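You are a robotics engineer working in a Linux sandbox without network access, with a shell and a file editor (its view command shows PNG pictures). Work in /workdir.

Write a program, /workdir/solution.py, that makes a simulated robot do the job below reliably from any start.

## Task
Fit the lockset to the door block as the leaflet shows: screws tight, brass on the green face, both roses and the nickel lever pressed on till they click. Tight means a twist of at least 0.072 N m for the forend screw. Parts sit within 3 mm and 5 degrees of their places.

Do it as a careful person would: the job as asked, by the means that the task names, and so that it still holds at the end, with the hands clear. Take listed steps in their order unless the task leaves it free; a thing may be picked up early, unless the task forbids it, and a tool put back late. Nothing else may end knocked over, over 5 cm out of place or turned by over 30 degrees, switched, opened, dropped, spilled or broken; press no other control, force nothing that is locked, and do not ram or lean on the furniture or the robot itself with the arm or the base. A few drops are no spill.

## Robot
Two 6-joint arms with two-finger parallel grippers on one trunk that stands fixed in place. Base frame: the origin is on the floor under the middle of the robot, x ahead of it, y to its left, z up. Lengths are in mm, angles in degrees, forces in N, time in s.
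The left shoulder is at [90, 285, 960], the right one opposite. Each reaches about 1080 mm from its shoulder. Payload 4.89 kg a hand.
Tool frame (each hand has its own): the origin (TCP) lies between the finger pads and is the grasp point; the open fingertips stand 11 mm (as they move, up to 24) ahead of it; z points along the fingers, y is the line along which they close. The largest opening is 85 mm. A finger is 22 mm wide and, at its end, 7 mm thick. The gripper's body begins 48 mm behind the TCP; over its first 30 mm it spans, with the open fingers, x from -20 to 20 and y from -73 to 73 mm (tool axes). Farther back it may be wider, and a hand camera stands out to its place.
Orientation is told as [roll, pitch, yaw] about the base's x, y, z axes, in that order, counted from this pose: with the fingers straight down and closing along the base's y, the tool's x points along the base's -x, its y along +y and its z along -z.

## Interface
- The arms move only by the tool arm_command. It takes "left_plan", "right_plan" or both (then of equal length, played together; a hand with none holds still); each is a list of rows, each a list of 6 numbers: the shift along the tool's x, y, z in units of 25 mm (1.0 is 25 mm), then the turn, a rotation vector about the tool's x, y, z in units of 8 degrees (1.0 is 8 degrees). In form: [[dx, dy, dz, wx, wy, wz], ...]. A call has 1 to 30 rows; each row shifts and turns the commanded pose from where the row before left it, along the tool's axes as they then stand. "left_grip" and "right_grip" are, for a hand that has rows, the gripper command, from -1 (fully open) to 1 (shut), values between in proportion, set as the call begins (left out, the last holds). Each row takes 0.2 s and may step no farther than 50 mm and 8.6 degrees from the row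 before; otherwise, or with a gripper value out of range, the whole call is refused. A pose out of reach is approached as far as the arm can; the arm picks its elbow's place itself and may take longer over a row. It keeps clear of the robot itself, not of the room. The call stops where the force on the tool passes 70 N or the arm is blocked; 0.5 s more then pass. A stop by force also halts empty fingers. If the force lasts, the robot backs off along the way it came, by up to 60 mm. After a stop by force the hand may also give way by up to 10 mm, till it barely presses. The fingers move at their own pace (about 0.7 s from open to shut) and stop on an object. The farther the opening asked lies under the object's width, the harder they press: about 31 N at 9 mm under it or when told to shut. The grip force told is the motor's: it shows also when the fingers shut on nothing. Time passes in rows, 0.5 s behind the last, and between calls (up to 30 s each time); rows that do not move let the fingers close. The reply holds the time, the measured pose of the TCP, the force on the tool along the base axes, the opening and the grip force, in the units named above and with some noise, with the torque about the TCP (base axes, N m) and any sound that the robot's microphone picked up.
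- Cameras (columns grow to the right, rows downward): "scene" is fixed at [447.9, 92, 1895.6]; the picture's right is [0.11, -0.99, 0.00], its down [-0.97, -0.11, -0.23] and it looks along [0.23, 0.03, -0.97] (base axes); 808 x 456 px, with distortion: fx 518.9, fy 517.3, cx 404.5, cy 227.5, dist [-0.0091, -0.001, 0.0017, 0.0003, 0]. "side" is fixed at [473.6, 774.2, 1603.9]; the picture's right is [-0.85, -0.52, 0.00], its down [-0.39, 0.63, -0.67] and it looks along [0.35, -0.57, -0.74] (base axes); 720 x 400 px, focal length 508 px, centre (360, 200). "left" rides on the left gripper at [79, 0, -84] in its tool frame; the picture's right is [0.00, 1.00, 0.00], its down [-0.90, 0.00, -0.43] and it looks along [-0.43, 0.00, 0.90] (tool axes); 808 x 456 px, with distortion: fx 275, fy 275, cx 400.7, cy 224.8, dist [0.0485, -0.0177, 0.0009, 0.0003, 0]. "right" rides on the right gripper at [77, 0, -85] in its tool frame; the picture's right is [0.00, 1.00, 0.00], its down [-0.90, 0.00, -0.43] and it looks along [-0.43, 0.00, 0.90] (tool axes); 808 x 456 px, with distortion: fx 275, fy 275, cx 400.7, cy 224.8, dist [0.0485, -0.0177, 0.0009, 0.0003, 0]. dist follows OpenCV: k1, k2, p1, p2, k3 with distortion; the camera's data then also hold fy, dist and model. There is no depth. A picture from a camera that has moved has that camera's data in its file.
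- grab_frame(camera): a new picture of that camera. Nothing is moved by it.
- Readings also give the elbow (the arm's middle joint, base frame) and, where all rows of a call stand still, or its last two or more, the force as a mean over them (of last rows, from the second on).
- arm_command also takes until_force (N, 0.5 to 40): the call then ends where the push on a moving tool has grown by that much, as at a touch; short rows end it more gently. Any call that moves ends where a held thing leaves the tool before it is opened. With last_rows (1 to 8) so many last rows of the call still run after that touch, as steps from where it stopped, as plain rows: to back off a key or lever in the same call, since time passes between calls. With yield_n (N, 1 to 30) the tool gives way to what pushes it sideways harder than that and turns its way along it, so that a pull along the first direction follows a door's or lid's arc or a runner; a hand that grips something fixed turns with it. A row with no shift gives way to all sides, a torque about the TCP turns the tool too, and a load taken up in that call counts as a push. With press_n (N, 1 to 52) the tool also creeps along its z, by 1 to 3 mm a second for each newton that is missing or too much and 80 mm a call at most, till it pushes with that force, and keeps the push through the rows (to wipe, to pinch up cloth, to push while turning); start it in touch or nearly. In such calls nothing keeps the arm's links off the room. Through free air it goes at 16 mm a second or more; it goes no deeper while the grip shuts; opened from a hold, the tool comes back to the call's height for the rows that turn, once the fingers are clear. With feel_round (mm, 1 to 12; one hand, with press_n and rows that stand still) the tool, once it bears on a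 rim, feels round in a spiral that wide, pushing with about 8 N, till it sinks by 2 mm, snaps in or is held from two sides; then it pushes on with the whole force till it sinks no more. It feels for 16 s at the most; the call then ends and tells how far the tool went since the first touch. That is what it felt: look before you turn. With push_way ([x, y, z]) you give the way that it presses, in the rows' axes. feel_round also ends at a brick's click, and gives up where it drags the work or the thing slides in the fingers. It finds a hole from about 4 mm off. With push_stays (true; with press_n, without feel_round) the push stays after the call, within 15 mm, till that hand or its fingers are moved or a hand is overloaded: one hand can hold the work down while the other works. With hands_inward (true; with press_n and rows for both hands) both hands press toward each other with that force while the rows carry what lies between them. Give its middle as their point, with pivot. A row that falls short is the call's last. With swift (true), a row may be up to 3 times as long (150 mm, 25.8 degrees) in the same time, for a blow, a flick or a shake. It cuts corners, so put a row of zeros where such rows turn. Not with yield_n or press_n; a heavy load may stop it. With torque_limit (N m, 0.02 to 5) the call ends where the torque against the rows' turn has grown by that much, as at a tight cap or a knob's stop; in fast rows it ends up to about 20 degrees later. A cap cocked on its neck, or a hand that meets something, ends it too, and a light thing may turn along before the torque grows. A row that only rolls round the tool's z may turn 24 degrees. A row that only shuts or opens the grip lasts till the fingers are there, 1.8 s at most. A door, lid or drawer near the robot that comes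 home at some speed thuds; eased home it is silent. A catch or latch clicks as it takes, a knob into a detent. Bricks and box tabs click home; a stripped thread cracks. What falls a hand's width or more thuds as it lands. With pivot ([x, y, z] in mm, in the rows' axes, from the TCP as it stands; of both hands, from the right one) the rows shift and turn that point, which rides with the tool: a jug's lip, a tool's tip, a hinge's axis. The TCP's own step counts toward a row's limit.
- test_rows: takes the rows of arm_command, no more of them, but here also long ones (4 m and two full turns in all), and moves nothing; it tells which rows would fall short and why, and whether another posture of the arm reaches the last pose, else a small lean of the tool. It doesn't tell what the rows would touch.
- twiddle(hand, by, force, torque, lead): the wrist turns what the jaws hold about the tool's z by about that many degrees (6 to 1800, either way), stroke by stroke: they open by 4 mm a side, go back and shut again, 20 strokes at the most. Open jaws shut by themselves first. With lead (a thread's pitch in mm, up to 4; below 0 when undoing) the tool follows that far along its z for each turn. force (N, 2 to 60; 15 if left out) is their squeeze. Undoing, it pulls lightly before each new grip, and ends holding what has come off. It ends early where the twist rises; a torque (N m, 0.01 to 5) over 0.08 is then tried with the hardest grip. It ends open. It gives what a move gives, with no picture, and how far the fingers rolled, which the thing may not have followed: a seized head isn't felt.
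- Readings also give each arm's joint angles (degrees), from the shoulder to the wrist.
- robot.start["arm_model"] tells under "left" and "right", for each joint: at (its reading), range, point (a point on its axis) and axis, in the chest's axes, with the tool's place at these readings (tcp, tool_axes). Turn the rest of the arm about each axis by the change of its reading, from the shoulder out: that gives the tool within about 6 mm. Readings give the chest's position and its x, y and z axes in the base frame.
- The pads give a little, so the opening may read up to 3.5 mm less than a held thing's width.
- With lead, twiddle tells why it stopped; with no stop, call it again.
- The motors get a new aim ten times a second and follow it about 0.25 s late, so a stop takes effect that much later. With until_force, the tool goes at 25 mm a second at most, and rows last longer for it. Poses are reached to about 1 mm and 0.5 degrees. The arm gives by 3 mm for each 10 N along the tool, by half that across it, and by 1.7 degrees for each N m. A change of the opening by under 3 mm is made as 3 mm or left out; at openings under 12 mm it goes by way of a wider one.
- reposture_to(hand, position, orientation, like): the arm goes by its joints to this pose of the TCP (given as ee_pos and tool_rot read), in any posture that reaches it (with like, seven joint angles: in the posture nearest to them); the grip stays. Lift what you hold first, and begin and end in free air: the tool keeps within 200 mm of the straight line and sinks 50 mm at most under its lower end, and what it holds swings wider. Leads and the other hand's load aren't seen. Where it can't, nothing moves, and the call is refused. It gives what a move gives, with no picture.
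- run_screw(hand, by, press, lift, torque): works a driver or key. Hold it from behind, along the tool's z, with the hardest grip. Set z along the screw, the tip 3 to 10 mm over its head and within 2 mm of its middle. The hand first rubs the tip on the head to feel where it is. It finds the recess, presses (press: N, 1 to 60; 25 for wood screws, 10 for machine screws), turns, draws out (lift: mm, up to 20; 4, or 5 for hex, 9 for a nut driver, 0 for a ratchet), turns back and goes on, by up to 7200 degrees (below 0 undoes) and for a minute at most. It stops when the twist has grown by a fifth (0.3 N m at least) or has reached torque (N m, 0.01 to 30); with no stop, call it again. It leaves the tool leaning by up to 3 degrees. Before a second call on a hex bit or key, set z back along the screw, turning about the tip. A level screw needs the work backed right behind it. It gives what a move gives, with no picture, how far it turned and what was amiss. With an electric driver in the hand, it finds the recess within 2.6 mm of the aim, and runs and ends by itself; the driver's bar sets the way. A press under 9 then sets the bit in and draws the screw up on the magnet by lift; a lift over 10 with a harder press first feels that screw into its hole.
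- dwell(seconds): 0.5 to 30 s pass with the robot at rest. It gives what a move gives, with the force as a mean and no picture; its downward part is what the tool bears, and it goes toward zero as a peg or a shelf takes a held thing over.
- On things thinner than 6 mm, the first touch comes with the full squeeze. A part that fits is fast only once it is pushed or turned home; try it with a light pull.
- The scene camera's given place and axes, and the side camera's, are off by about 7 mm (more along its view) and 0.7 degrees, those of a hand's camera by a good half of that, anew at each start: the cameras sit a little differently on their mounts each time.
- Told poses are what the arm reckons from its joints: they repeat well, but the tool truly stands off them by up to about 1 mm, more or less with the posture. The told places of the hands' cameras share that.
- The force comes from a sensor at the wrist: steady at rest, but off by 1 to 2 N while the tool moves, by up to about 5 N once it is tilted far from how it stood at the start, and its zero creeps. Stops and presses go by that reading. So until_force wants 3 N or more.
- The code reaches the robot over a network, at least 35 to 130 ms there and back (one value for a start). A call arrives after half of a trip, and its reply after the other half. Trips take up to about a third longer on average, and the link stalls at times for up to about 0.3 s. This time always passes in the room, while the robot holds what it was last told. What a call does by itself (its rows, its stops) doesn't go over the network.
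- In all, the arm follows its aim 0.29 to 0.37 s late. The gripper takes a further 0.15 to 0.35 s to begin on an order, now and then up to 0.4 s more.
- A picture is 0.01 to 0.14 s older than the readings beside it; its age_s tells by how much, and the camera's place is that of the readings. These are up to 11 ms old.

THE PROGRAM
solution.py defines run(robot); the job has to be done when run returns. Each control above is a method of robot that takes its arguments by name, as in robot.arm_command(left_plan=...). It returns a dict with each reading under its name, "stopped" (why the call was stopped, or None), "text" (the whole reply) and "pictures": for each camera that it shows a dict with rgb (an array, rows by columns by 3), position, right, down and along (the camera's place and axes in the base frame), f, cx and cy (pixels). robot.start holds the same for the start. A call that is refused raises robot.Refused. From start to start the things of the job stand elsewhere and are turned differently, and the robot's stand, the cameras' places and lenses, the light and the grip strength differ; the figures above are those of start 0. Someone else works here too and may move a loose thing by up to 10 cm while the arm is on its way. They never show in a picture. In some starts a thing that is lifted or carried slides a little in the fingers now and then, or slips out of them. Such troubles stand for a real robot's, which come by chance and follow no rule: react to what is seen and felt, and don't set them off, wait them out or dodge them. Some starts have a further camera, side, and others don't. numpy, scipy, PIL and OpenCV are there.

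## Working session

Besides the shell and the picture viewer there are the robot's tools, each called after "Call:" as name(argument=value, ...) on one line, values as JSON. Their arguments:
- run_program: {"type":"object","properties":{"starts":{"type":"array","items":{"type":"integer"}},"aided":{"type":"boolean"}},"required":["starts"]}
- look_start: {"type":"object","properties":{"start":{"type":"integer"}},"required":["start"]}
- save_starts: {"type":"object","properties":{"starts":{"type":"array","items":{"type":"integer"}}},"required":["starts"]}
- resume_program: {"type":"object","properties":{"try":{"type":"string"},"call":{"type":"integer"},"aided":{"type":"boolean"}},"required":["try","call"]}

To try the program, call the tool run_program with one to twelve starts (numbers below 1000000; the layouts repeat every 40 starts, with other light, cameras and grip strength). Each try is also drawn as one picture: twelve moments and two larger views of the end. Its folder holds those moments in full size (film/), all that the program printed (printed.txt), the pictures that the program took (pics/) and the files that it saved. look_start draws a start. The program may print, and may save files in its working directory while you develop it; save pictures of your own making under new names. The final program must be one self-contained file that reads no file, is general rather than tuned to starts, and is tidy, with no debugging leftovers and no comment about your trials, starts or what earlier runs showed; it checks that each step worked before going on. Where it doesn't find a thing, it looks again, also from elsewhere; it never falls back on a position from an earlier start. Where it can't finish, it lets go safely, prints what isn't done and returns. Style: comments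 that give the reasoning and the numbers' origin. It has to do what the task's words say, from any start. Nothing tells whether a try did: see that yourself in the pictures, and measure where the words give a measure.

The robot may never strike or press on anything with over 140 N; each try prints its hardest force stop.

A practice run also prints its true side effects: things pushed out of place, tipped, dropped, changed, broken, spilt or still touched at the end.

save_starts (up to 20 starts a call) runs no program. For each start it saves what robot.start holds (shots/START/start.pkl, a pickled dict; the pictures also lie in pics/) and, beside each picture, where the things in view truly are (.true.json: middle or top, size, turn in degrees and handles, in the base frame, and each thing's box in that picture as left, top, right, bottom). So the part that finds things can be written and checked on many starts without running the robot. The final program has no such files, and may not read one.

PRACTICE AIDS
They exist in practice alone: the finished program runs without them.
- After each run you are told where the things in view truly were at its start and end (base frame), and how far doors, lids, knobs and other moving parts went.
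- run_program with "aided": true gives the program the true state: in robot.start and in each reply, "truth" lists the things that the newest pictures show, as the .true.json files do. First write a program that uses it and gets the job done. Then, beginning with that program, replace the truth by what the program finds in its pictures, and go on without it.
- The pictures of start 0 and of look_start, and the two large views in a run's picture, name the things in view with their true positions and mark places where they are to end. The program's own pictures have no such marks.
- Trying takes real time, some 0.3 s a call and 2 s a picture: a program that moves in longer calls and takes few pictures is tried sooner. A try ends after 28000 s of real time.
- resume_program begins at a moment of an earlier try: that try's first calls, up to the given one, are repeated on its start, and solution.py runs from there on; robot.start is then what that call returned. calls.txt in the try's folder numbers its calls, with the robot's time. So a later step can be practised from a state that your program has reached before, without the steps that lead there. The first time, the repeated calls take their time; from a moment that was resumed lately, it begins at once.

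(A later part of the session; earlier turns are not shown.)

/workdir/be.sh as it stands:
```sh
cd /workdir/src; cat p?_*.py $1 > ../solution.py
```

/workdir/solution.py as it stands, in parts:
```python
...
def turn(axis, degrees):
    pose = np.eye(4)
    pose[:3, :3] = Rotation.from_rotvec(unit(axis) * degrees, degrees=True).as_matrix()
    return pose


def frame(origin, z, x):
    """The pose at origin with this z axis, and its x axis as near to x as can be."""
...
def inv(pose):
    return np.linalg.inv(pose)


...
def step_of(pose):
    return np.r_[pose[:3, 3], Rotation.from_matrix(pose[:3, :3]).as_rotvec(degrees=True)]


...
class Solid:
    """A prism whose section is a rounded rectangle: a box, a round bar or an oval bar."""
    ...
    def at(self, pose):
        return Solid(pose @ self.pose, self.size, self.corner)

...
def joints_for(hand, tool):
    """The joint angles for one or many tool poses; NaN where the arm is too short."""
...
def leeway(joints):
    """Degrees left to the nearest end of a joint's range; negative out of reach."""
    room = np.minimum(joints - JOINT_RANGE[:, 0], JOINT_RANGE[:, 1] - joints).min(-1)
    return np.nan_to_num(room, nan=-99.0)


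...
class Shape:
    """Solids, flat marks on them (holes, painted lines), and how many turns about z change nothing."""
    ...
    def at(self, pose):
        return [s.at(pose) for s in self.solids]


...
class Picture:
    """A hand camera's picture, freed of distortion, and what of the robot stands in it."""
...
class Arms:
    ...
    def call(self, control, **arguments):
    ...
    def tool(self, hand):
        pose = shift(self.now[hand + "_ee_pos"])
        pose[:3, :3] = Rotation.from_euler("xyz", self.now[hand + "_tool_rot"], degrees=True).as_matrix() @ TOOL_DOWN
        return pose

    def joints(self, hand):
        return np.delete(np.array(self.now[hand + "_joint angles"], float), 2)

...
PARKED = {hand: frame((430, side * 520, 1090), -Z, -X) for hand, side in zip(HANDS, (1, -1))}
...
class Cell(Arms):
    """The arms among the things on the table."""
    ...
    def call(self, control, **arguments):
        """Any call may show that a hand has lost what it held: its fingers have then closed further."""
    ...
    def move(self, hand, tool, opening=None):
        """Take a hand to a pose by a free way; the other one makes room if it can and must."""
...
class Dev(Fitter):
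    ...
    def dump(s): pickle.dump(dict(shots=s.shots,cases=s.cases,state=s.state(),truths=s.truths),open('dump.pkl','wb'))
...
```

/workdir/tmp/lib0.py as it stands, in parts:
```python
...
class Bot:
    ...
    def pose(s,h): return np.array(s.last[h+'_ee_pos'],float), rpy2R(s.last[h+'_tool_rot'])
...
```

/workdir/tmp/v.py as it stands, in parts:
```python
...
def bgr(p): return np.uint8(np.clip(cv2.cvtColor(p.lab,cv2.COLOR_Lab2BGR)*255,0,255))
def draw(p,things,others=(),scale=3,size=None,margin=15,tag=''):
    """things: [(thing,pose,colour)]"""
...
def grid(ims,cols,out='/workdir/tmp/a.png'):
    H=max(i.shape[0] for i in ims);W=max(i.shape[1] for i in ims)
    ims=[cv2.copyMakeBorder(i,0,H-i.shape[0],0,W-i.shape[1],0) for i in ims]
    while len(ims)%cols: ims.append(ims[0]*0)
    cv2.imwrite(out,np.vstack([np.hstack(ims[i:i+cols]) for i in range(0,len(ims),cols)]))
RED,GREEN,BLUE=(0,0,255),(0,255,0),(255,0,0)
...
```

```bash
            self.block_was = block.pose if self.block_was is None else self.block_was
            goals, cost = self.near(block.pose, 160, 3000)
            free = gaps(block.shape, goals, sweep) > 7
            self.slide(block, goals[free], cost[free])
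        raise Trouble(f"the {block.name} stays in the {part.name}'s way")

    def put_back(self):
        """Slide the block back, unless it is well within the 5 cm and 30 degrees allowed."""
        block = self.furniture[2]
        for _ in range(4 * (self.block_was is not None)):
            self.locate(block)
            offs = [apart(block.pose, was) for was in self.block_was @ block.shape.twins]
            twin = np.argmin([angle for _, angle in offs])
            if offs[twin][0] < 40 and offs[twin][1] < 20:
                return
            self.slide(block, *self.near(self.block_was @ block.shape.twins[twin], 36, 600))

    def pair_screws(self):
        """The screws are alike: give each the hole that it is taken to more easily."""
        screws = self.parts[1:3]
        if all(screw.pose is not None and not screw.fitted for screw in screws):
            worths = []
            for _ in range(2):
                worths.append(sum(max(self.chain(screw)[0], -20) for screw in screws))
                screws[0].pose, screws[1].pose = screws[1].pose, screws[0].pose
            if worths[1] > worths[0]:
                screws[0].pose, screws[1].pose = screws[1].pose, screws[0].pose

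    def fit_part(self, part):
        if part is self.parts[1]:
            self.pair_screws()
        if not part.fitted:
            self.clear_way(part)
            self.fetch(part)
        if not part.fitted:
            self.insert(part)
        self.fasten(part)

    def persist(self, step, *arguments, tries=6):
        """Try a step until it works.  Returns whether it did."""
        for _ in range(tries):
            try:
                self.stop_backing()
                step(*arguments)
                return True
            except Trouble as trouble:
                print(f"Trouble: {trouble}.")
        return False

    def clear_hands(self):
        for hand in HANDS:
            if self.held(hand):
                self.lay_down(self.held(hand), regrasp=False)
        for hand in HANDS:
            self.park(hand)

    def work(self):
        """Do the job.  Returns the names of the parts that are not done."""
        to_do = list(self.parts)
        if self.persist(self.survey, tries=2):
            # The green face is the left one, so the left hand backs the brass lever.
            self.parts[7].fitters = ("right",)
            while to_do and self.persist(self.fit_part, to_do[0]):
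                to_do.pop(0)
            self.persist(self.clear_hands, tries=3)
            self.persist(self.put_back, tries=3)
        self.persist(self.clear_hands, tries=3)
        return [part.name for part in to_do]


def run(robot):
    left = Fitter(robot).work()
    print("Not done: " + ", ".join(left) + "." if left else "The lockset is fitted.")
E
python - <<'E'
s=open('/workdir/src/p7_job.py').read()
s=s.replace('''SCREW_LEAD = 0.7     # an M4 thread
''','''SCREW_LEAD = 0.7     # an M4 thread
SCREW_CLEAR = 22.0   # from a seated head, the fingertips are then clear of the bolts
''')
s=s.replace('''    def close_on(self''','''    block_was = None   # where the slotted block stood before it was slid aside

    def close_on(self''')
open('/workdir/src/p7_job.py','w').write(s)
E
cat > dev.py <<'E'

# ---- DEV ----
import pickle,time,traceback
np.set_printoptions(precision=1,suppress=True,linewidth=250)
CEN={'brass lever':(45.5,0,-15.5),'nickel lever':(45.5,0,27.75),'thumbturn cylinder':(0,0,-9),'mortise lock':(0,0,-30.3),'forend screw':(0,0,-12),'brass rose':(0,0,5),'nickel rose':(0,0,5),'leaflet':(96,0,0),'slotted block':(0,0,22),'drilled block':(0,0,9)}
LOG=open('log.txt','w'); DEPTH=[0]; B=[None]
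def log(*a): print(f"{B[0].calls:4d} {B[0].now['time']:6.0f}",' '*DEPTH[0]+' '.join(str(x) for x in a),file=LOG,flush=True)
def short(x):
    if isinstance(x,Part): return x.name
    if isinstance(x,np.ndarray) and x.shape==(4,4): return str(x[:3,3])
    if isinstance(x,Grasp): return f'G(w{x.width:.0f} z{x.pose[:3,2].round(2).tolist()} f{int(x.fits)})'
    if isinstance(x,Fit): return f'Fit({x.pose[:3,3]} {x.share:.2f} n{x.count})'
    if isinstance(x,(float,np.floating)): return f'{x:.1f}'
    if isinstance(x,Picture): return f'pic{x.n}{x.hand[0]}'
    if isinstance(x,(list,tuple)): return '['+' '.join(short(y) for y in x[:4])+']'
    if isinstance(x,np.ndarray) and x.size>6: return 'arr'
    return str(x)
_fit=fit; FITS=[]
def fit(shape,pose,pictures,spread,others=(),axes=None):
    f=_fit(shape,pose,pictures,spread,others,axes); FITS.append((f,pose,shape,pictures,spread,list(others),axes)); del FITS[:-20]; return f
class Dev(Fitter):
    calls=0; npic=0
    def __init__(s,robot):
        B[0]=s; s.truths={}; s.shots=[]; s.cases=[]; super().__init__(robot)
    def call(s,control,**a):
        s.calls+=1
        try: r=Arms.call.__get__(s)  and super().call(control,**a)
        finally:
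            for t in s.now.get('truth',[]) if control=='grab_frame' else []:
                L=s.truths.setdefault(t['name'],[])
                if t['name']!='forend screw': L.clear()
                L[:]=[t]+[u for u in L if np.linalg.norm(np.subtract(t['centre'],u['centre']))>3]
        if control!='grab_frame':
            keys=('time','left_','right_','chest','left j','right j','pictures','truth')
            ex=' | '.join(l for l in r['text'].split('\n') if not l.startswith(keys))
            ex=ex.replace('the force on the tool changed by as much as was asked; the commanded pose now lies on the row\'s line, as far along as the tool got','TOUCH')
            h=a.get('hand') or ('left' if 'left_plan' in a else 'right')
            if ex.strip() or 'press_n' in a: log('*',h[0],s.tool(h)[:3,3],'F',r[h+'_contact_force'],'T',r[h+'_ft_torque'][2],'op',s.opening(h),ex[:330])
        return r
    def snap(s,h):
        p=super().snap(h); p.n=s.npic; s.npic+=1
        shot=dict(s.now['pictures'][h]); shot['rgb']=cv2.imencode('.png',shot['rgb'])[1]
        s.shots.append((h,shot,[(x.pose,x.size,x.corner) for x in p.robot_solids])); return p
    def err(s,part,pose):
        n='forend screw' if part.shape is SCREW else part.name
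        if pose is None or n not in CEN or not s.truths.get(n): return ''
        c=carry(pose,CEN[n]); return 'E'+str(min((c-t['centre'] for t in s.truths[n]),key=np.linalg.norm))
    def state(s):
        return dict(door=s.door,mounts=s.mounts,lenses=s.lenses,glare=s.glare,unknown=s.unknown,block_was=s.block_was,parts=[(p.pose,p.fitted,p.fast,p.lost_at) for p in s.parts+s.furniture])
    def dump(s): pickle.dump(dict(shots=s.shots,cases=s.cases,state=s.state(),truths=s.truths),open('dump.pkl','wb'))
def wrap(name):
    f=getattr(Fitter,name)
    def g(s,*a,**k):
        part=next((x for x in a if isinstance(x,Part)),None); quiet=name in ('gauge','register','refit','push','over_screw','chain','seek','grip')
        if name=='fit_part' and not any(s.held(h) for h in HANDS): pickle.dump(s.state(),open(f'state{s.calls}.pkl','wb'))
        if not quiet: log('>',name,*[short(x) for x in a])
        DEPTH[0]+=1
        try: r=f(s,*a,**k)
        except Trouble as e: log('!',name,e); raise
        finally: DEPTH[0]-=1
        if name in ('gauge','register','refit','inspect'):
            F,pose,shape,pics,spread,others,axes=FITS[-1] if FITS else (None,)*7
            if F is not None: s.cases.append(dict(kind=name,part=part.name,pose=pose,fit=F.pose,share=F.share,pics=[(p.n,p.pose) for p in pics],spread=spread,axes=axes,others=[(x.pose,x.size,x.corner) for x in others],shape=([(x.pose,x.size,x.corner) for x in shape.solids],[(x.pose,x.size,x.corner) for x in shape.marks])))
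            c=f'c{len(s.cases)-1}'
            if name=='refit': log('refit',part.name,c,short(a[1]),short(r),s.err(part,r.pose))
            elif name=='register': log('reg',c,short(a[0]),f'{F.share:.2f} n{F.count}',step_of(inv(axes)@r@axes))
            elif name=='gauge': log('gauge',c,short(a[1]),f'{F.share:.2f} n{F.count} step',step_of(inv(pose)@s.where(part)),'rel',step_of(inv(min(s.homes(part),key=lambda H:apart(H,s.where(part))[1]))@s.where(part)),s.err(part,s.where(part)))
            else: log('inspect',c,short(r),f'{F.share:.2f} n{F.count}',s.err(part,part.pose),[t['centre'] for t in s.truths.get(part.name,[])])
        elif name=='seek': log('seek',part.name,len(a[1]),short(part.pose),s.err(part,part.pose))
        elif name=='chain': log('chain',short(r[0]),''.join(x[0][0] for x in r[1] or []))
        elif quiet: log(name,*[short(x) for x in a],'=',short(r))
        return r
    setattr(Dev,name,g)
for n in 'survey seek find refit register gauge inspect take put lay_down hand_over aim push insert press_on press_home over_screw tighten fasten slide clear_way put_back fit_part chain grip'.split(): wrap(n)
_cand=candidates
def candidates(shape,*a,**k):
    r=_cand(shape,*a,**k); log('cand',[f'{f.share:.2f}@{carry(f.pose,shape.middle)[:2].round()}' for f in r[:4]]); return r
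STATE=None; CALL0=0
def run(robot):
    b=Dev(robot) if STATE is None else None; t=time.process_time()
    try:
        if STATE is not None:
            st=pickle.loads(STATE); robot.start.setdefault('pictures',{}); b=Dev(robot); b.calls+=CALL0
            for p,v in zip(b.parts+b.furniture,st.pop('parts')): p.pose,p.fitted,p.fast,p.lost_at=v
            b.__dict__.update(st); b.survey=lambda:None; fp=b.fit_part; done=[p for p in b.parts if p.fitted and p.fast]
            b.fit_part=lambda p: None if p in done else fp(p)
        left=b.work(); print('LEFT',left,'time',b.now['time'],'calls',b.calls,'pics',b.npic,'cpu',round(time.process_time()-t))
    except Exception: print(traceback.format_exc())
    b.dump()
E
sh ../be.sh dev.py; cd ..; python -m pyflakes solution.py 2>&1 | head; python -c "
import os;os.chdir('/tmp');exec(open('/workdir/solution.py').read())"; wc solution.py
```

```text
python3.13: No module named pyflakes
  2092  13619 109620 solution.py
```

Call:
run_program(starts=[0], aided=true)

```text
start 0: the program ran to its end; ended at 306 s after 175 calls; force stops 0; side effects: lk screw0 is still touched; lk drivers power is still touched; picture: runs/031_start0/film.png
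truly, at the start (base frame, mm): mortise lock middle [842.0, 338.0, 780.0], turned -79.0 degrees; brass lever middle [664.0, 379.0, 729.0], turned 12.0 degrees; thumbturn cylinder middle [620.0, 72.0, 757.0], turned 157.0 degrees; forend screw middle [749.0, -122.0, 723.0], turned -146.0 degrees; forend screw middle [746.0, 236.0, 723.0], turned 109.0 degrees; brass rose middle [661.0, 219.0, 725.0], turned -175.0 degrees; nickel rose middle [882.0, 12.0, 725.0], turned 80.0 degrees; nickel lever middle [690.0, -228.0, 729.0], turned -52.0 degrees; drilled block middle [680.0, -50.0, 729.0], turned -90.0 degrees; electric cross screwdriver middle [918.0, -172.0, 879.0], turned -69.0 degrees
truly, at the end (base frame, mm): mortise lock middle [770.0, 130.0, 869.0], turned -90.0 degrees; brass lever middle [664.0, 379.0, 729.0], turned 12.0 degrees; thumbturn cylinder middle [620.0, 72.0, 757.0], turned 157.0 degrees; forend screw middle [827.0, 142.0, 914.0], turned -90.0 degrees; forend screw middle [746.0, 236.0, 723.0], turned 109.0 degrees; brass rose middle [661.0, 219.0, 725.0], turned -175.0 degrees; nickel rose middle [882.0, 12.0, 725.0], turned 80.0 degrees; nickel lever middle [690.0, -228.0, 729.0], turned -52.0 degrees; slotted block middle [842.0, 338.0, 742.0], turned -79.0 degrees; drilled block middle [680.0, -50.0, 729.0], turned -90.0 degrees; electric cross screwdriver middle [953.0, -162.0, 882.0], turned -94.0 degrees; leaflet middle [1122.0, 318.0, 853.0], turned -87.0 degrees; tool block middle [941.0, -209.0, 761.0], turned -69.0 degrees; cross screwdriver middle [969.0, -242.0, 825.0], turned -69.0 degrees
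truly, parts that move: way bar (green end pushed in: it drives in; red: o slides from -5 (shut) to 5 (open) mm: 5 at the start, 5 to 5 on the way, 5 at the end; electric cross screwdriver shaft turns from 0 (shut) to 360 (open) degrees: -0 at the start, -0 to -0 on the way, -0 at the end
Trouble: a pose is out of the right arm's reach.
Trouble: there is no place to lay the far forend screw down.
Trouble: there is no place to lay the far forend screw down.
Trouble: there is no place to lay the far forend screw down.
Trouble: there is no place to lay the far forend screw down.
Trouble: there is no place to lay the far forend screw down.
Trouble: there is no place to lay the far forend screw down.
Trouble: there is no place to lay the far forend screw down.
Trouble: there is no place to lay the far forend screw down.
Trouble: there is no place to lay the far forend screw down.
Trouble: there is no place to lay the far forend screw down.
Trouble: there is no place to lay the far forend screw down.
LEFT ['far forend screw', 'near forend screw', 'nickel rose', 'thumbturn cylinder', 'brass rose', 'brass lever', 'nickel lever'] time 305.8 calls 175 pics 61 cpu 33
```

```bash
cd /workdir; cut -c1-220 runs/031_start0/log.txt | head -130
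```

```text
   0      0 > survey
  37     96   cand ['0.75@[1105.  319.]', '0.47@[1103.  427.]', '0.30@[1084.  323.]']
  37     96  seek leaflet 16 [1028.   314.4  722.9] E[   1.9    1.4 -132.1]
  37     96   cand ['0.71@[ 934. -206.]', '0.56@[ 938. -215.]']
  37     96  seek tool block 16 [ 936.6 -210.8  719.2] 
  37     96   cand ['0.83@[843. 339.]', '0.75@[843. 339.]']
  37     96  seek slotted block 16 [842.9 339.  720.4] E[0.9 1.1 0.4]
  37     96   cand ['0.92@[681. -49.]', '0.35@[597. 361.]', '0.33@[598. 308.]', '0.33@[715. 219.]']
  37     96  seek drilled block 16 [681.2 -48.7 719.7] E[ 1.1  1.3 -0.3]
  37     96   cand ['0.84@[640. 422.]', '0.38@[585. 439.]', '0.37@[743. 428.]', '0.37@[617. 374.]']
  37     96  seek brass lever 16 [617.4 385.2 729.9] E[1.1 0.2 0.7]
  37     96   cand ['0.64@[ 674. -225.]', '0.41@[ 684. -219.]', '0.38@[ 678. -188.]', '0.36@[645. 120.]']
  41    114  seek nickel lever 18 [ 684.3 -175.4  729.2] E[ 0.4 -0.4  0.3]
  41    114   cand ['0.78@[621.  72.]', '0.33@[670. 208.]', '0.30@[650. 181.]']
  41    114  seek thumbturn cylinder 18 [620.9  72.5 766.2] E[1.  0.5 0.2]
  41    114   cand ['0.89@[883.  13.]', '0.61@[883.  13.]']
  41    114  seek nickel rose 18 [882.6  13.  720.3] E[0.6 0.9 0.3]
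  41    114   cand ['0.92@[662. 220.]', '0.64@[662. 220.]']
  41    114  seek brass rose 18 [661.8 219.8 720.3] E[0.8 0.8 0.3]
  41    114   cand ['0.81@[ 750. -118.]', '0.78@[745. 234.]', '0.59@[749. 239.]', '0.50@[626. 425.]']
  41    114  seek far forend screw 18 [ 748.4 -109.3  724.5] E[1.3 0.9 0.1]
  41    114   cand ['0.78@[745. 234.]', '0.59@[749. 239.]', '0.50@[626. 425.]']
  41    114  seek near forend screw 18 [738.8 227.8 724.8] E[1.1 0.4 0.5]
  41    114 > fit_part mortise lock
  41    114  > clear_way mortise lock
  41    114  chain 22.0 l
  41    114  > take mortise lock left G(w10 z[0.0, 0.0, -1.0] f1) [842.8 339.5 811.2]
  44    130    cand ['0.88@[843. 339.]', '0.55@[801. 331.]']
  44    130   refit slotted block c0 [pic18l] Fit([843.4 339.2 719.9] 0.88 n92) E[ 1.3  1.2 -0.1]
  44    130   refit near forend screw c1 [pic18l] Fit([738.7 228.  724.7] 0.79 n37) E[1.3 0.2 0.3]
  44    130   refit mortise lock c2 [pic18l] Fit([843.5 339.2 810.4] 0.81 n243) E[1.7 1.3 0.1]
  47    135   grip left 0 = 9.9
  48    137  chain 22.0 l
  48    137  > insert mortise lock
  48    137   > aim mortise lock [0 0]
  50    140    reg c3 pic19l 0.91 n462 [-0.   0.3 -0.  -0.  -0.1  0. ]
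  50    140    gauge c4 [pic19l] 0.76 n168 step [-0.2  0.2 -0.   0.3 -0.4 -0.1] rel [ 0.1  0.9 93.3  0.5 -0.4  0.2] E[ 2.3  1.  -0.9]
  54    147    reg c5 pic21l 0.90 n476 [-0.1  0.1 -0.  -0.  -0.   0. ]
  54    147    reg c6 pic20r 0.84 n665 [ 1.2 -1.1 -1.1 -0.1  0.1 -0.1]
  54    147    gauge c7 [pic21l pic20r] 0.76 n589 step [-0.8 -0.1  0.8  0.3  1.  -0.3] rel [-0.7 -0.4 83.6  0.3  1.  -0.6] E[0.7 1.6 0.3]
  59    151    reg c8 pic23l 0.91 n487 [-0.1 -0.1 -0.1  0.  -0.1 -0. ]
  59    151    reg c9 pic22r 0.84 n664 [ 1.2 -1.2 -1.2 -0.1  0.1 -0.1]
  59    151    gauge c10 [pic23l pic22r] 0.76 n584 step [ 0.   0.   0.2  0.2  0.  -0.1] rel [ 1.   0.1 83.5  0.   0.  -0.2] E[0.9 1.  0.2]
  64    155    reg c11 pic25l 0.91 n477 [ 0.1  0.2 -0.1 -0.  -0.1 -0. ]
  64    155    reg c12 pic24r 0.84 n664 [ 1.2 -1.1 -1.2 -0.1  0.1 -0.1]
  64    155    gauge c13 [pic25l pic24r] 0.76 n583 step [ 0.1  0.1 -0.5 -0.7  0.1 -0. ] rel [-0.1  0.1 82.3 -0.6  0.1 -0.2] E[0.8 0.7 0. ]
  69    160    reg c14 pic27l 0.91 n445 [-0.1  0.1 -0.1 -0.  -0.1  0. ]
  69    160    reg c15 pic26r 0.85 n667 [ 1.2 -1.  -1.2 -0.1  0.1 -0.1]
  69    160    gauge c16 [pic27l pic26r] 0.78 n591 step [-0.1 -0.1  0.5  0.6 -0.   0.2] rel [ 0.   0.6 83.4  0.6  0.1  0.4] E[0.9 0.8 0.1]
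  75    174   push mortise lock [770.9 130.9 900. ] 8 = 0.2
  76    176   push mortise lock [770.9 130.9 900. ] 14 = 0.2
  77    178   grip left 20 = 19.5
  78    179  > fasten mortise lock
  78    179   > inspect mortise lock
  80    182    reg c17 pic29l 0.87 n673 [ 0.3 -0.   0.2 -0.2 -0.  -0.1]
  82    188    reg c18 pic30l 0.87 n714 [-0.   0.   0.1  0.1  0.  -0. ]
  82    188   inspect c19 -0.1 0.78 n329 E[0.9 0.9 0.6] [[770.0, 130.0, 869.0]]
  82    188 > fit_part far forend screw
  82    188  chain 15.7 r
  82    188  chain 10.1 l
  82    188  chain 3.9 l
  82    188  chain 16.8 r
  82    188  > clear_way far forend screw
  82    188  chain 15.7 r
  82    188  > take far forend screw right G(w9 z[-0.97, 0.0, -0.24] f1) [ 748.4 -109.3  724.5]
  85    200   refit tool block c20 [pic31r] Fit([ 935.6 -211.   720.7] 0.93 n89) 
  85    200   refit drilled block c21 [pic31r] Fit([680.5 -49.9 719.5] 0.98 n206) E[ 0.4  0.  -0.5]
  85    200    cand ['0.68@[883.  12.]', '0.47@[883.  12.]']
  85    200   refit nickel rose c22 [pic31r] Fit([883.1  12.3 720.3] 0.68 n49) E[1.1 0.3 0.3]
  85    200    cand ['0.62@[ 562. -133.]', '0.59@[ 563. -165.]', '0.46@[ 702. -151.]', '0.38@[ 677. -151.]']
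  85    200   refit nickel lever c23 [pic31r] Fit([ 684.3 -174.5  729.2] 0.60 n49) E[1.3 0.7 0.3]
  85    200   refit far forend screw c24 [pic31r] Fit([ 748.3 -111.1  724.2] 0.75 n44) E[ 1.4 -0.8 -0.2]
  90    208   * r [ 747.9 -107.3  746.6] F [-0.5, -0.8, 0.6] T 0.03 op 16.4 stopped in row 6 (right hand): TOUCH
  92    210   grip right 0 = 8.8
  93    212  chain 15.7 r
  93    212  > insert far forend screw
  93    212   > aim far forend screw [0 0]
  95    217    reg c25 pic32r 0.81 n241 [ 0.6 -1.3 -1.   0.   0.2  0.1]
  95    217    gauge c26 [pic32r] 0.81 n37 step [-0.3  1.5 -0.6 -0.3  1.3  0. ] rel [ 0.   2.8 33.6 -0.4  1.5 -0.1] E[ 1.7  1.5 -1.4]
 101    225    reg c27 pic34r 0.88 n372 [ 0.5 -1.3 -0.9 -0.   0.3  0.1]
 101    225    reg c28 pic33l 0.82 n868 [ 0.2  0.2 -0.1 -0.   0.  -0. ]
 101    225    gauge c29 [pic34r pic33l] 0.72 n72 step [ 1.   0.2  0.7 -0.9  2.5 -0. ] rel [ 1.6 -0.1 24.2 -1.3  2.4 -0.1] E[ 1.3  1.  -0.7]
 106    230    reg c30 pic36r 0.80 n405 [ 0.8 -1.1 -0.9 -0.   0.2  0.1]
 106    230    reg c31 pic35l 0.82 n867 [ 0.2  0.1 -0.1 -0.   0.  -0. ]
 106    230    gauge c32 [pic36r pic35l] 0.72 n70 step [ 0.4 -0.   0.1  0.2 -0.  -0. ] rel [ 0.2  0.4 24.1  0.5  0.  -0. ] E[1.4 0.6 0.1]
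 111    234    reg c33 pic38r 0.80 n400 [ 0.6 -1.1 -0.8 -0.   0.3  0.1]
 111    234    reg c34 pic37l 0.83 n862 [ 0.2  0.1 -0.1 -0.   0.  -0. ]
 111    234    gauge c35 [pic38r pic37l] 0.66 n77 step [ 0.2  0.1  0.1 -0.1  0.6 -0. ] rel [-0.5  0.  23.2 -0.1  0.4 -0. ] E[1.1 0.5 0.2]
 116    238    reg c36 pic40r 0.81 n399 [ 0.6 -1.2 -0.6 -0.   0.2  0.1]
 116    238    reg c37 pic39l 0.82 n862 [ 0.2  0.1 -0.1 -0.   0.  -0. ]
 116    238    gauge c38 [pic40r pic39l] 0.70 n77 step [ 0.   0.1  0.  -0.3 -1.2 -0. ] rel [-0.4  0.4 23.3 -0.2 -1.1  0. ] E[1.3 0.1 0.3]
 118    245    * r [831.6 112.5 919.2] F [1.5, 2.4, -0.5] T 0.04 op 8.8 stopped in row 7 (right hand): TOUCH
 118    245   push far forend screw [838.9 130.9 904. ] 4 = 8.0
 119    246   > aim far forend screw [0 0]
 120    246    reg c39 pic41r 0.82 n410 [ 0.6 -1.2 -1.1  0.   0.3  0.1]
 120    246    gauge c40 [pic41r] 0.79 n34 step [-0.4  0.1 -0.4  0.2  0.3  0. ] rel [ 0.1 -0.1 22.8 -0.   0.2  0. ] E[ 0.8  0.9 -0.2]
 124    253    reg c41 pic43r 0.82 n395 [ 0.8 -0.9 -1.  -0.   0.3  0.1]
 124    253    reg c42 pic42l 0.83 n1150 [-0.2 -0.4  0.6  0.2 -0.   0.1]
 124    253    gauge c43 [pic43r pic42l] 0.69 n76 step [ 0.5 -0.3 -0.4  0.4 -4.4  0. ] rel [ 0.3 -0.6 23.2  0.4 -4.2  0. ] E[ 1.1 -0.  -0.7]
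 129    257    reg c44 pic45r 0.89 n332 [ 0.7 -1.2 -0.9 -0.   0.3  0.1]
 129    257    reg c45 pic44l 0.83 n1141 [-0.2 -0.4  0.7  0.2 -0.   0.1]
 129    257    gauge c46 [pic45r pic44l] 0.74 n79 step [-1.  -0.2  0.8  0.  -0.3  0. ] rel [-1.5  0.2 24.5  0.1 -0.4  0. ] E[0.5 0.3 0.5]
 134    262    reg c47 pic47r 0.89 n351 [ 0.5 -1.2 -1.  -0.1  0.2  0.1]
 134    262    reg c48 pic46l 0.84 n1140 [-0.2 -0.4  0.7  0.2 -0.   0.1]
 134    262    gauge c49 [pic47r pic46l] 0.72 n78 step [-0.1  0.  -0.2 -0.2 -3.4 -0. ] rel [ 0.2  0.9 23.4 -0.3 -3.3 -0.5] E[ 0.5 -0.2 -0.6]
 139    266    reg c50 pic49r 0.88 n332 [ 0.8 -1.1 -1.1 -0.1  0.3  0.1]
 139    266    reg c51 pic48l 0.83 n1140 [-0.2 -0.4  0.7  0.2 -0.   0.1]
 139    266    gauge c52 [pic49r pic48l] 0.75 n76 step [ 2.3  0.3  2.7  0.2 -7.6  0. ] rel [ 1.8 -0.8 26.3  0.2 -7.7 -0.1] E[-0.6 -4.2  2.4]
 145    276    * r [831.8 113.3 925.3] F [1.5, 2.5, -1.1] T -0.03 op 8.8 stopped in row 3 (right hand): TOUCH
 145    276   push far forend screw [838.9 130.9 904. ] 4 = 22.0
 146    277   > aim far forend screw [0.7 0]
 147    277    reg c53 pic51r 0.87 n292 [ 0.9 -1.4 -1.1 -0.2  0.2  0.1]
 147    277    gauge c54 [pic51r] 0.79 n39 step [-0.4 -0.2 -0.6  0.1  3.4 -0. ] rel [-0.7 -0.6 22.4  0.2  3.3 -0.3] E[ 0.7  0.5 -1.5]
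 148    279    * r [837.9 116.9 927.1] F [1.7, 4.1, -0.8] T 0.28 op 8.8 right hand out of reach, approached as far as the arm can: row 5 (row 5: the arm is stretched; short by 2.0 mm and 5.0 degrees) | the right wrist le
 149    280    * r [838.3 117.  927. ] F [1.4, 3.2, -0.7] T 0.23 op 8.8 right hand out of reach, approached as far as the arm can: row 1 (row 1: the arm can't take that pose from this posture; short by 2.0 mm and 5.0 deg
 150    281    * r [838.1 117.2 926.6] F [2.1, 3.5, -0.6] T 0.32 op 8.8 right hand out of reach, approached as far as the arm can: row 1 (row 1: the arm can't take that pose from this posture; short by 2.0 mm and 5.0 deg
 153    286    reg c55 pic53r 0.90 n497 [ 1.2 -0.9 -1.4 -0.2  0.1  0.1]
 153    286    reg c56 pic52l 0.86 n748 [ 0.2  0.1  0.1 -0.   0.1 -0.1]
 153    286    gauge c57 [pic53r pic52l] 0.62 n77 step [ 0.4 -0.2 -0.3 -1.7 -3.4  0. ] rel [-5.6 -1.3 22.6 -1.3 -0.6 -4.2] E[-3.   0.8  1.6]
 154    287    * r [837.9 117.6 926.8] F [1.3, 3.7, 0.1] T 0.22 op 8.8 right hand out of reach, approached as far as the arm can: row 1 (row 1: the arm can't take that pose from this posture; short by 2.0 mm and 5.0 degr
 155    288    * r [838.  117.5 926.8] F [1.5, 3.6, -0.3] T 0.26 op 8.8 right hand out of reach, approached as far as the arm can: row 1 (row 1: the arm can't take that pose from this posture; short by 2.0 mm and 5.0 deg
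 156    289    * r [838.3 117.8 926.6] F [1.0, 4.1, -0.6] T 0.21 op 8.8 right hand out of reach, approached as far as the arm can: row 1 (row 1: the arm can't take that pose from this posture; short by 2.0 mm and 5.0 deg
 158    289    reg c58 pic55r 0.90 n505 [ 1.2 -1.1 -1.2 -0.3  0.1  0. ]
 158    289    reg c59 pic54l 0.85 n747 [ 0.3  0.1  0.1  0.   0.1 -0.1]
 158    289    gauge c60 [pic55r pic54l] 0.60 n82 step [ 0.2  0.   0.1 -0.2 -2.   0. ] rel [-6.1 -1.2 22.4 -1.5 -2.4 -3.4] E[-3.   1.   1.5]
 159    291    * r [838.2 117.6 926.9] F [1.2, 4.1, -0.2] T 0.24 op 8.8 right hand out of reach, approached as far as the arm can: row 1 (row 1: the arm can't take that pose from this posture; short by 2.0 mm and 5.0 deg
 160    292    * r [838.1 117.8 926.4] F [1.1, 3.9, -0.5] T 0.24 op 8.8 right hand out of reach, approached as far as the arm can: row 1 (row 1: the arm can't take that pose from this posture; short by 2.0 mm and 5.0 deg
 161    292    * r [837.8 118.3 926.4] F [1.4, 4.1, 0.0] T 0.29 op 8.8 right hand out of reach, approached as far as the arm can: row 1 (row 1: the arm is stretched; short by 2.0 mm and 5.0 degrees)
 163    292    reg c61 pic57r 0.91 n503 [ 1.1 -1.  -1.2 -0.3  0.   0.1]
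 163    292    reg c62 pic56l 0.86 n745 [ 0.2  0.1  0.1 -0.   0.1 -0.1]
```

```bash
cd /workdir; cat > tmp/case.py <<'E'
from v import *
def load(run):
    d=pickle.load(open(glob.glob(f'/workdir/runs/{run}*/dump.pkl')[0],'rb')); return d
def pic(d,n,pose=None):
    h,shot,sol=d['shots'][n]; shot=dict(shot); shot['rgb']=cv2.imdecode(shot['rgb'],1)
    p=Picture(h,shot,[Solid(*x) for x in sol]); p.pose=p.told@d['state']['mounts'][h]
    if pose is not None: C=pose@inv(p.pose); p.pose=pose; p.robot_solids=[s.at(C) for s in p.robot_solids]
    return p
def case(d,k):
    c=d['cases'][k]; return c,Shape([Solid(*x) for x in c['shape'][0]],[Solid(*x) for x in c['shape'][1]]),[pic(d,n,P) for n,P in c['pics']],[Solid(*x) for x in c['others']]
if __name__=='__main__':
    d=load(sys.argv[1]); ims=[]
    for a in sys.argv[2:]:
        if a[0]=='p': ims.append(cv2.resize(bgr(pic(d,int(a[1:]))),(640,360))); continue
        c,sh,ps,ot=case(d,int(a))
        for p,(n,_) in zip(ps,c['pics']): ims.append(draw(p,[(sh,c['fit'],RED)],ot,size=(400,360),margin=25,tag=f"c{a} p{n} {c['share']:.2f}"))
    grid(ims,min(len(ims),4 if ims[0].shape[1]==400 else 2))
E
cd tmp; python case.py 031 29 38 43 52
cd ../src; cat > e_10.py <<'E'
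np.set_printoptions(precision=2,suppress=True,linewidth=250)
def run(robot):
    b=Cell(robot); h='right'
    T=frame((800,60,1010),turn(Z,55)[:3,0],Z); b.unknown=0
    if leeway(joints_for(h,T))<10: T=T@turn(Z,180)
    b.move('left',PARKED['left']); b.move(h,T); print(b.joints(h))
    C=b.tool(h)[:3,3].copy(); R=b.tool(h)[:3,:3]
    def go(steps,still=2,**o):
        nonlocal C
        rows=[list(np.r_[R.T@np.array(s,float)/25,0,0,0]) for s in steps]+[[0.0]*6]*still
        b.call('arm_command',right_plan=rows,**o); C=C+np.sum(steps,0); print(np.sum(steps,0),len(steps),still,o,'err',b.tool(h)[:3,3]-C,step_of(inv(T)@b.tool(h))[3:])
    for s in ((0,0,0),(0,0,0),(0.5,0,0),(0,0,0),(-0.5,0,0),(0,0,0),(0,0.5,0),(0,-0.5,0),(0.2,0,0),(0.2,0,0),(0.2,0,0),(-0.2,0,0),(-0.2,0,0),(-0.2,0,0),(2,0,0),(-2,0,0)): go([s])
    for k in range(3): go([(0,0,6),(0,0,-3),(0,0,-3)])
    go([(0.5,0,6),(0,0,-3),(0,0,-3)]); go([(0,0.5,6),(0,0,-3),(0,0,-3)])
    for k in range(4): go([(0,0,-2)],0)
    for k in range(3): go([(0,0,-2)],1,until_force=4)
    go([(0,0,0)],10); go([(0.5,0,0)],10); go([(-0.5,0,0)],10)
E
sh ../be.sh e_10.py; sed -i 's/^def run(robot):\n    left/def run0(robot):/' ../solution.py
```

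```text
(no output)
```

Call:
run_program(starts=[0], aided=true)

```text
start 0: the program ran to its end; ended at 52 s after 33 calls; force stops 0; side effects: none; picture: runs/032_start0/film.png
truly, at the start (base frame, mm): mortise lock middle [842.0, 338.0, 780.0], turned -79.0 degrees; brass lever middle [664.0, 379.0, 729.0], turned 12.0 degrees; thumbturn cylinder middle [620.0, 72.0, 757.0], turned 157.0 degrees; forend screw middle [749.0, -122.0, 723.0], turned -146.0 degrees; forend screw middle [746.0, 236.0, 723.0], turned 109.0 degrees; brass rose middle [661.0, 219.0, 725.0], turned -175.0 degrees; nickel rose middle [882.0, 12.0, 725.0], turned 80.0 degrees; nickel lever middle [690.0, -228.0, 729.0], turned -52.0 degrees; drilled block middle [680.0, -50.0, 729.0], turned -90.0 degrees; electric cross screwdriver middle [918.0, -172.0, 879.0], turned -69.0 degrees
truly, at the end (base frame, mm): mortise lock middle [842.0, 338.0, 780.0], turned -79.0 degrees; brass lever middle [664.0, 379.0, 729.0], turned 12.0 degrees; thumbturn cylinder middle [620.0, 72.0, 757.0], turned 157.0 degrees; forend screw middle [749.0, -122.0, 723.0], turned -146.0 degrees; forend screw middle [746.0, 236.0, 723.0], turned 109.0 degrees; brass rose middle [661.0, 219.0, 725.0], turned -175.0 degrees; nickel rose middle [882.0, 12.0, 725.0], turned 80.0 degrees; nickel lever middle [690.0, -228.0, 729.0], turned -52.0 degrees; electric cross screwdriver middle [918.0, -172.0, 879.0], turned -69.0 degrees; way bar (green end pushed in: it drives in; red: o middle [914.0, -174.0, 828.0], slid to 5.0 (shut -5.0, open 5.0); drilled block middle [680.0, -50.0, 729.0], turned -90.0 degrees; electric cross screwdriver shaft middle [919.0, -172.0, 775.0],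 turned to -0.0 degrees (shut 0.0, open 360.0); cross screwdriver middle [949.0, -250.0, 821.0], turned -69.0 degrees; slotted block middle [842.0, 338.0, 742.0], turned -79.0 degrees; tool block middle [934.0, -211.0, 755.0], turned -69.0 degrees; leaflet middle [1122.0, 318.0, 853.0], turned -87.0 degrees
truly, parts that move: way bar (green end pushed in: it drives in; red: o slides from -5 (shut) to 5 (open) mm: 5 at the start, 5 to 5 on the way, 5 at the end; electric cross screwdriver shaft turns from 0 (shut) to 360 (open) degrees: -0 at the start, -0 to -0 on the way, -0 at the end
[ 13.5  59.   74.2 223.3  48.5  -0.1]
[0 0 0] 1 2 {} err [-0.1  0.   0. ] [ 0.   -0.1  -0.18]
[0 0 0] 1 2 {} err [-0.1  0.   0. ] [-0.   -0.1  -0.18]
[0.5 0.  0. ] 1 2 {} err [ 0.5  0.1 -0.1] [ 0.   -0.1  -0.18]
[0 0 0] 1 2 {} err [0.4 0.1 0. ] [-0.   -0.1  -0.18]
[-0.5  0.   0. ] 1 2 {} err [-0.1  0.1  0.2] [-0.   -0.1  -0.17]
[0 0 0] 1 2 {} err [-0.1  0.1  0.1] [-0.   -0.1  -0.18]
[0.  0.5 0. ] 1 2 {} err [-0.1 -0.4  0.1] [-0.   -0.1  -0.18]
[ 0.  -0.5  0. ] 1 2 {} err [-0.1  0.1  0.1] [ 0.   -0.1  -0.18]
[0.2 0.  0. ] 1 2 {} err [-0.3  0.1  0.1] [-0.   -0.1  -0.18]
[0.2 0.  0. ] 1 2 {} err [0.5 0.1 0. ] [ 0.   -0.1  -0.18]
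[0.2 0.  0. ] 1 2 {} err [0.2 0.1 0. ] [ 0.   -0.1  -0.17]
[-0.2  0.   0. ] 1 2 {} err [0.4 0.1 0. ] [ 0.   -0.1  -0.17]
[-0.2  0.   0. ] 1 2 {} err [0.6 0.1 0. ] [-0.   -0.1  -0.18]
[-0.2  0.   0. ] 1 2 {} err [-0.2  0.   0. ] [-0.   -0.1  -0.17]
[2 0 0] 1 2 {} err [ 0.  -1.  -0.2] [ 0.   -0.1  -0.18]
[-2  0  0] 1 2 {} err [-0.1 -0.2 -0.1] [-0.   -0.1  -0.17]
[0 0 0] 3 2 {} err [-0.1 -0.2  0.2] [ 0.   -0.1  -0.18]
[0 0 0] 3 2 {} err [-0.1 -0.2  0. ] [ 0.   -0.1  -0.18]
[0 0 0] 3 2 {} err [-0.1 -0.2  0.2] [ 0.   -0.1  -0.18]
[0.5 0.  0. ] 3 2 {} err [-0.1 -0.2  0. ] [ 0.   -0.1  -0.18]
[0.  0.5 0. ] 3 2 {} err [ 0.1 -0.6  0. ] [ 0.   -0.1  -0.18]
[ 0  0 -2] 1 0 {} err [ 0.  -0.7 -0.1] [ 0.   -0.1  -0.17]
[ 0  0 -2] 1 0 {} err [ 0.  -0.5 -0.1] [-0.   -0.1  -0.17]
[ 0  0 -2] 1 0 {} err [ 0.1 -0.6  0. ] [ 0.   -0.09 -0.18]
[ 0  0 -2] 1 0 {} err [-0.1 -0.5 -0.1] [-0.   -0.1  -0.17]
[ 0  0 -2] 1 1 {'until_force': 4} err [ 0.1 -0.6 -0.1] [-0.   -0.1  -0.17]
[ 0  0 -2] 1 1 {'until_force': 4} err [ 0.2 -0.7  0.1] [ 0.   -0.1  -0.17]
[ 0  0 -2] 1 1 {'until_force': 4} err [ 0.  -0.8 -0.3] [ 0.   -0.1  -0.17]
[0 0 0] 1 10 {} err [ 0.  -0.8 -0.2] [ 0.   -0.1  -0.17]
[0.5 0.  0. ] 1 10 {} err [ 0.6 -0.6 -0.2] [-0.   -0.1  -0.17]
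[-0.5  0.   0. ] 1 10 {} err [ 0.  -0.8  0. ] [ 0.   -0.1  -0.17]
```

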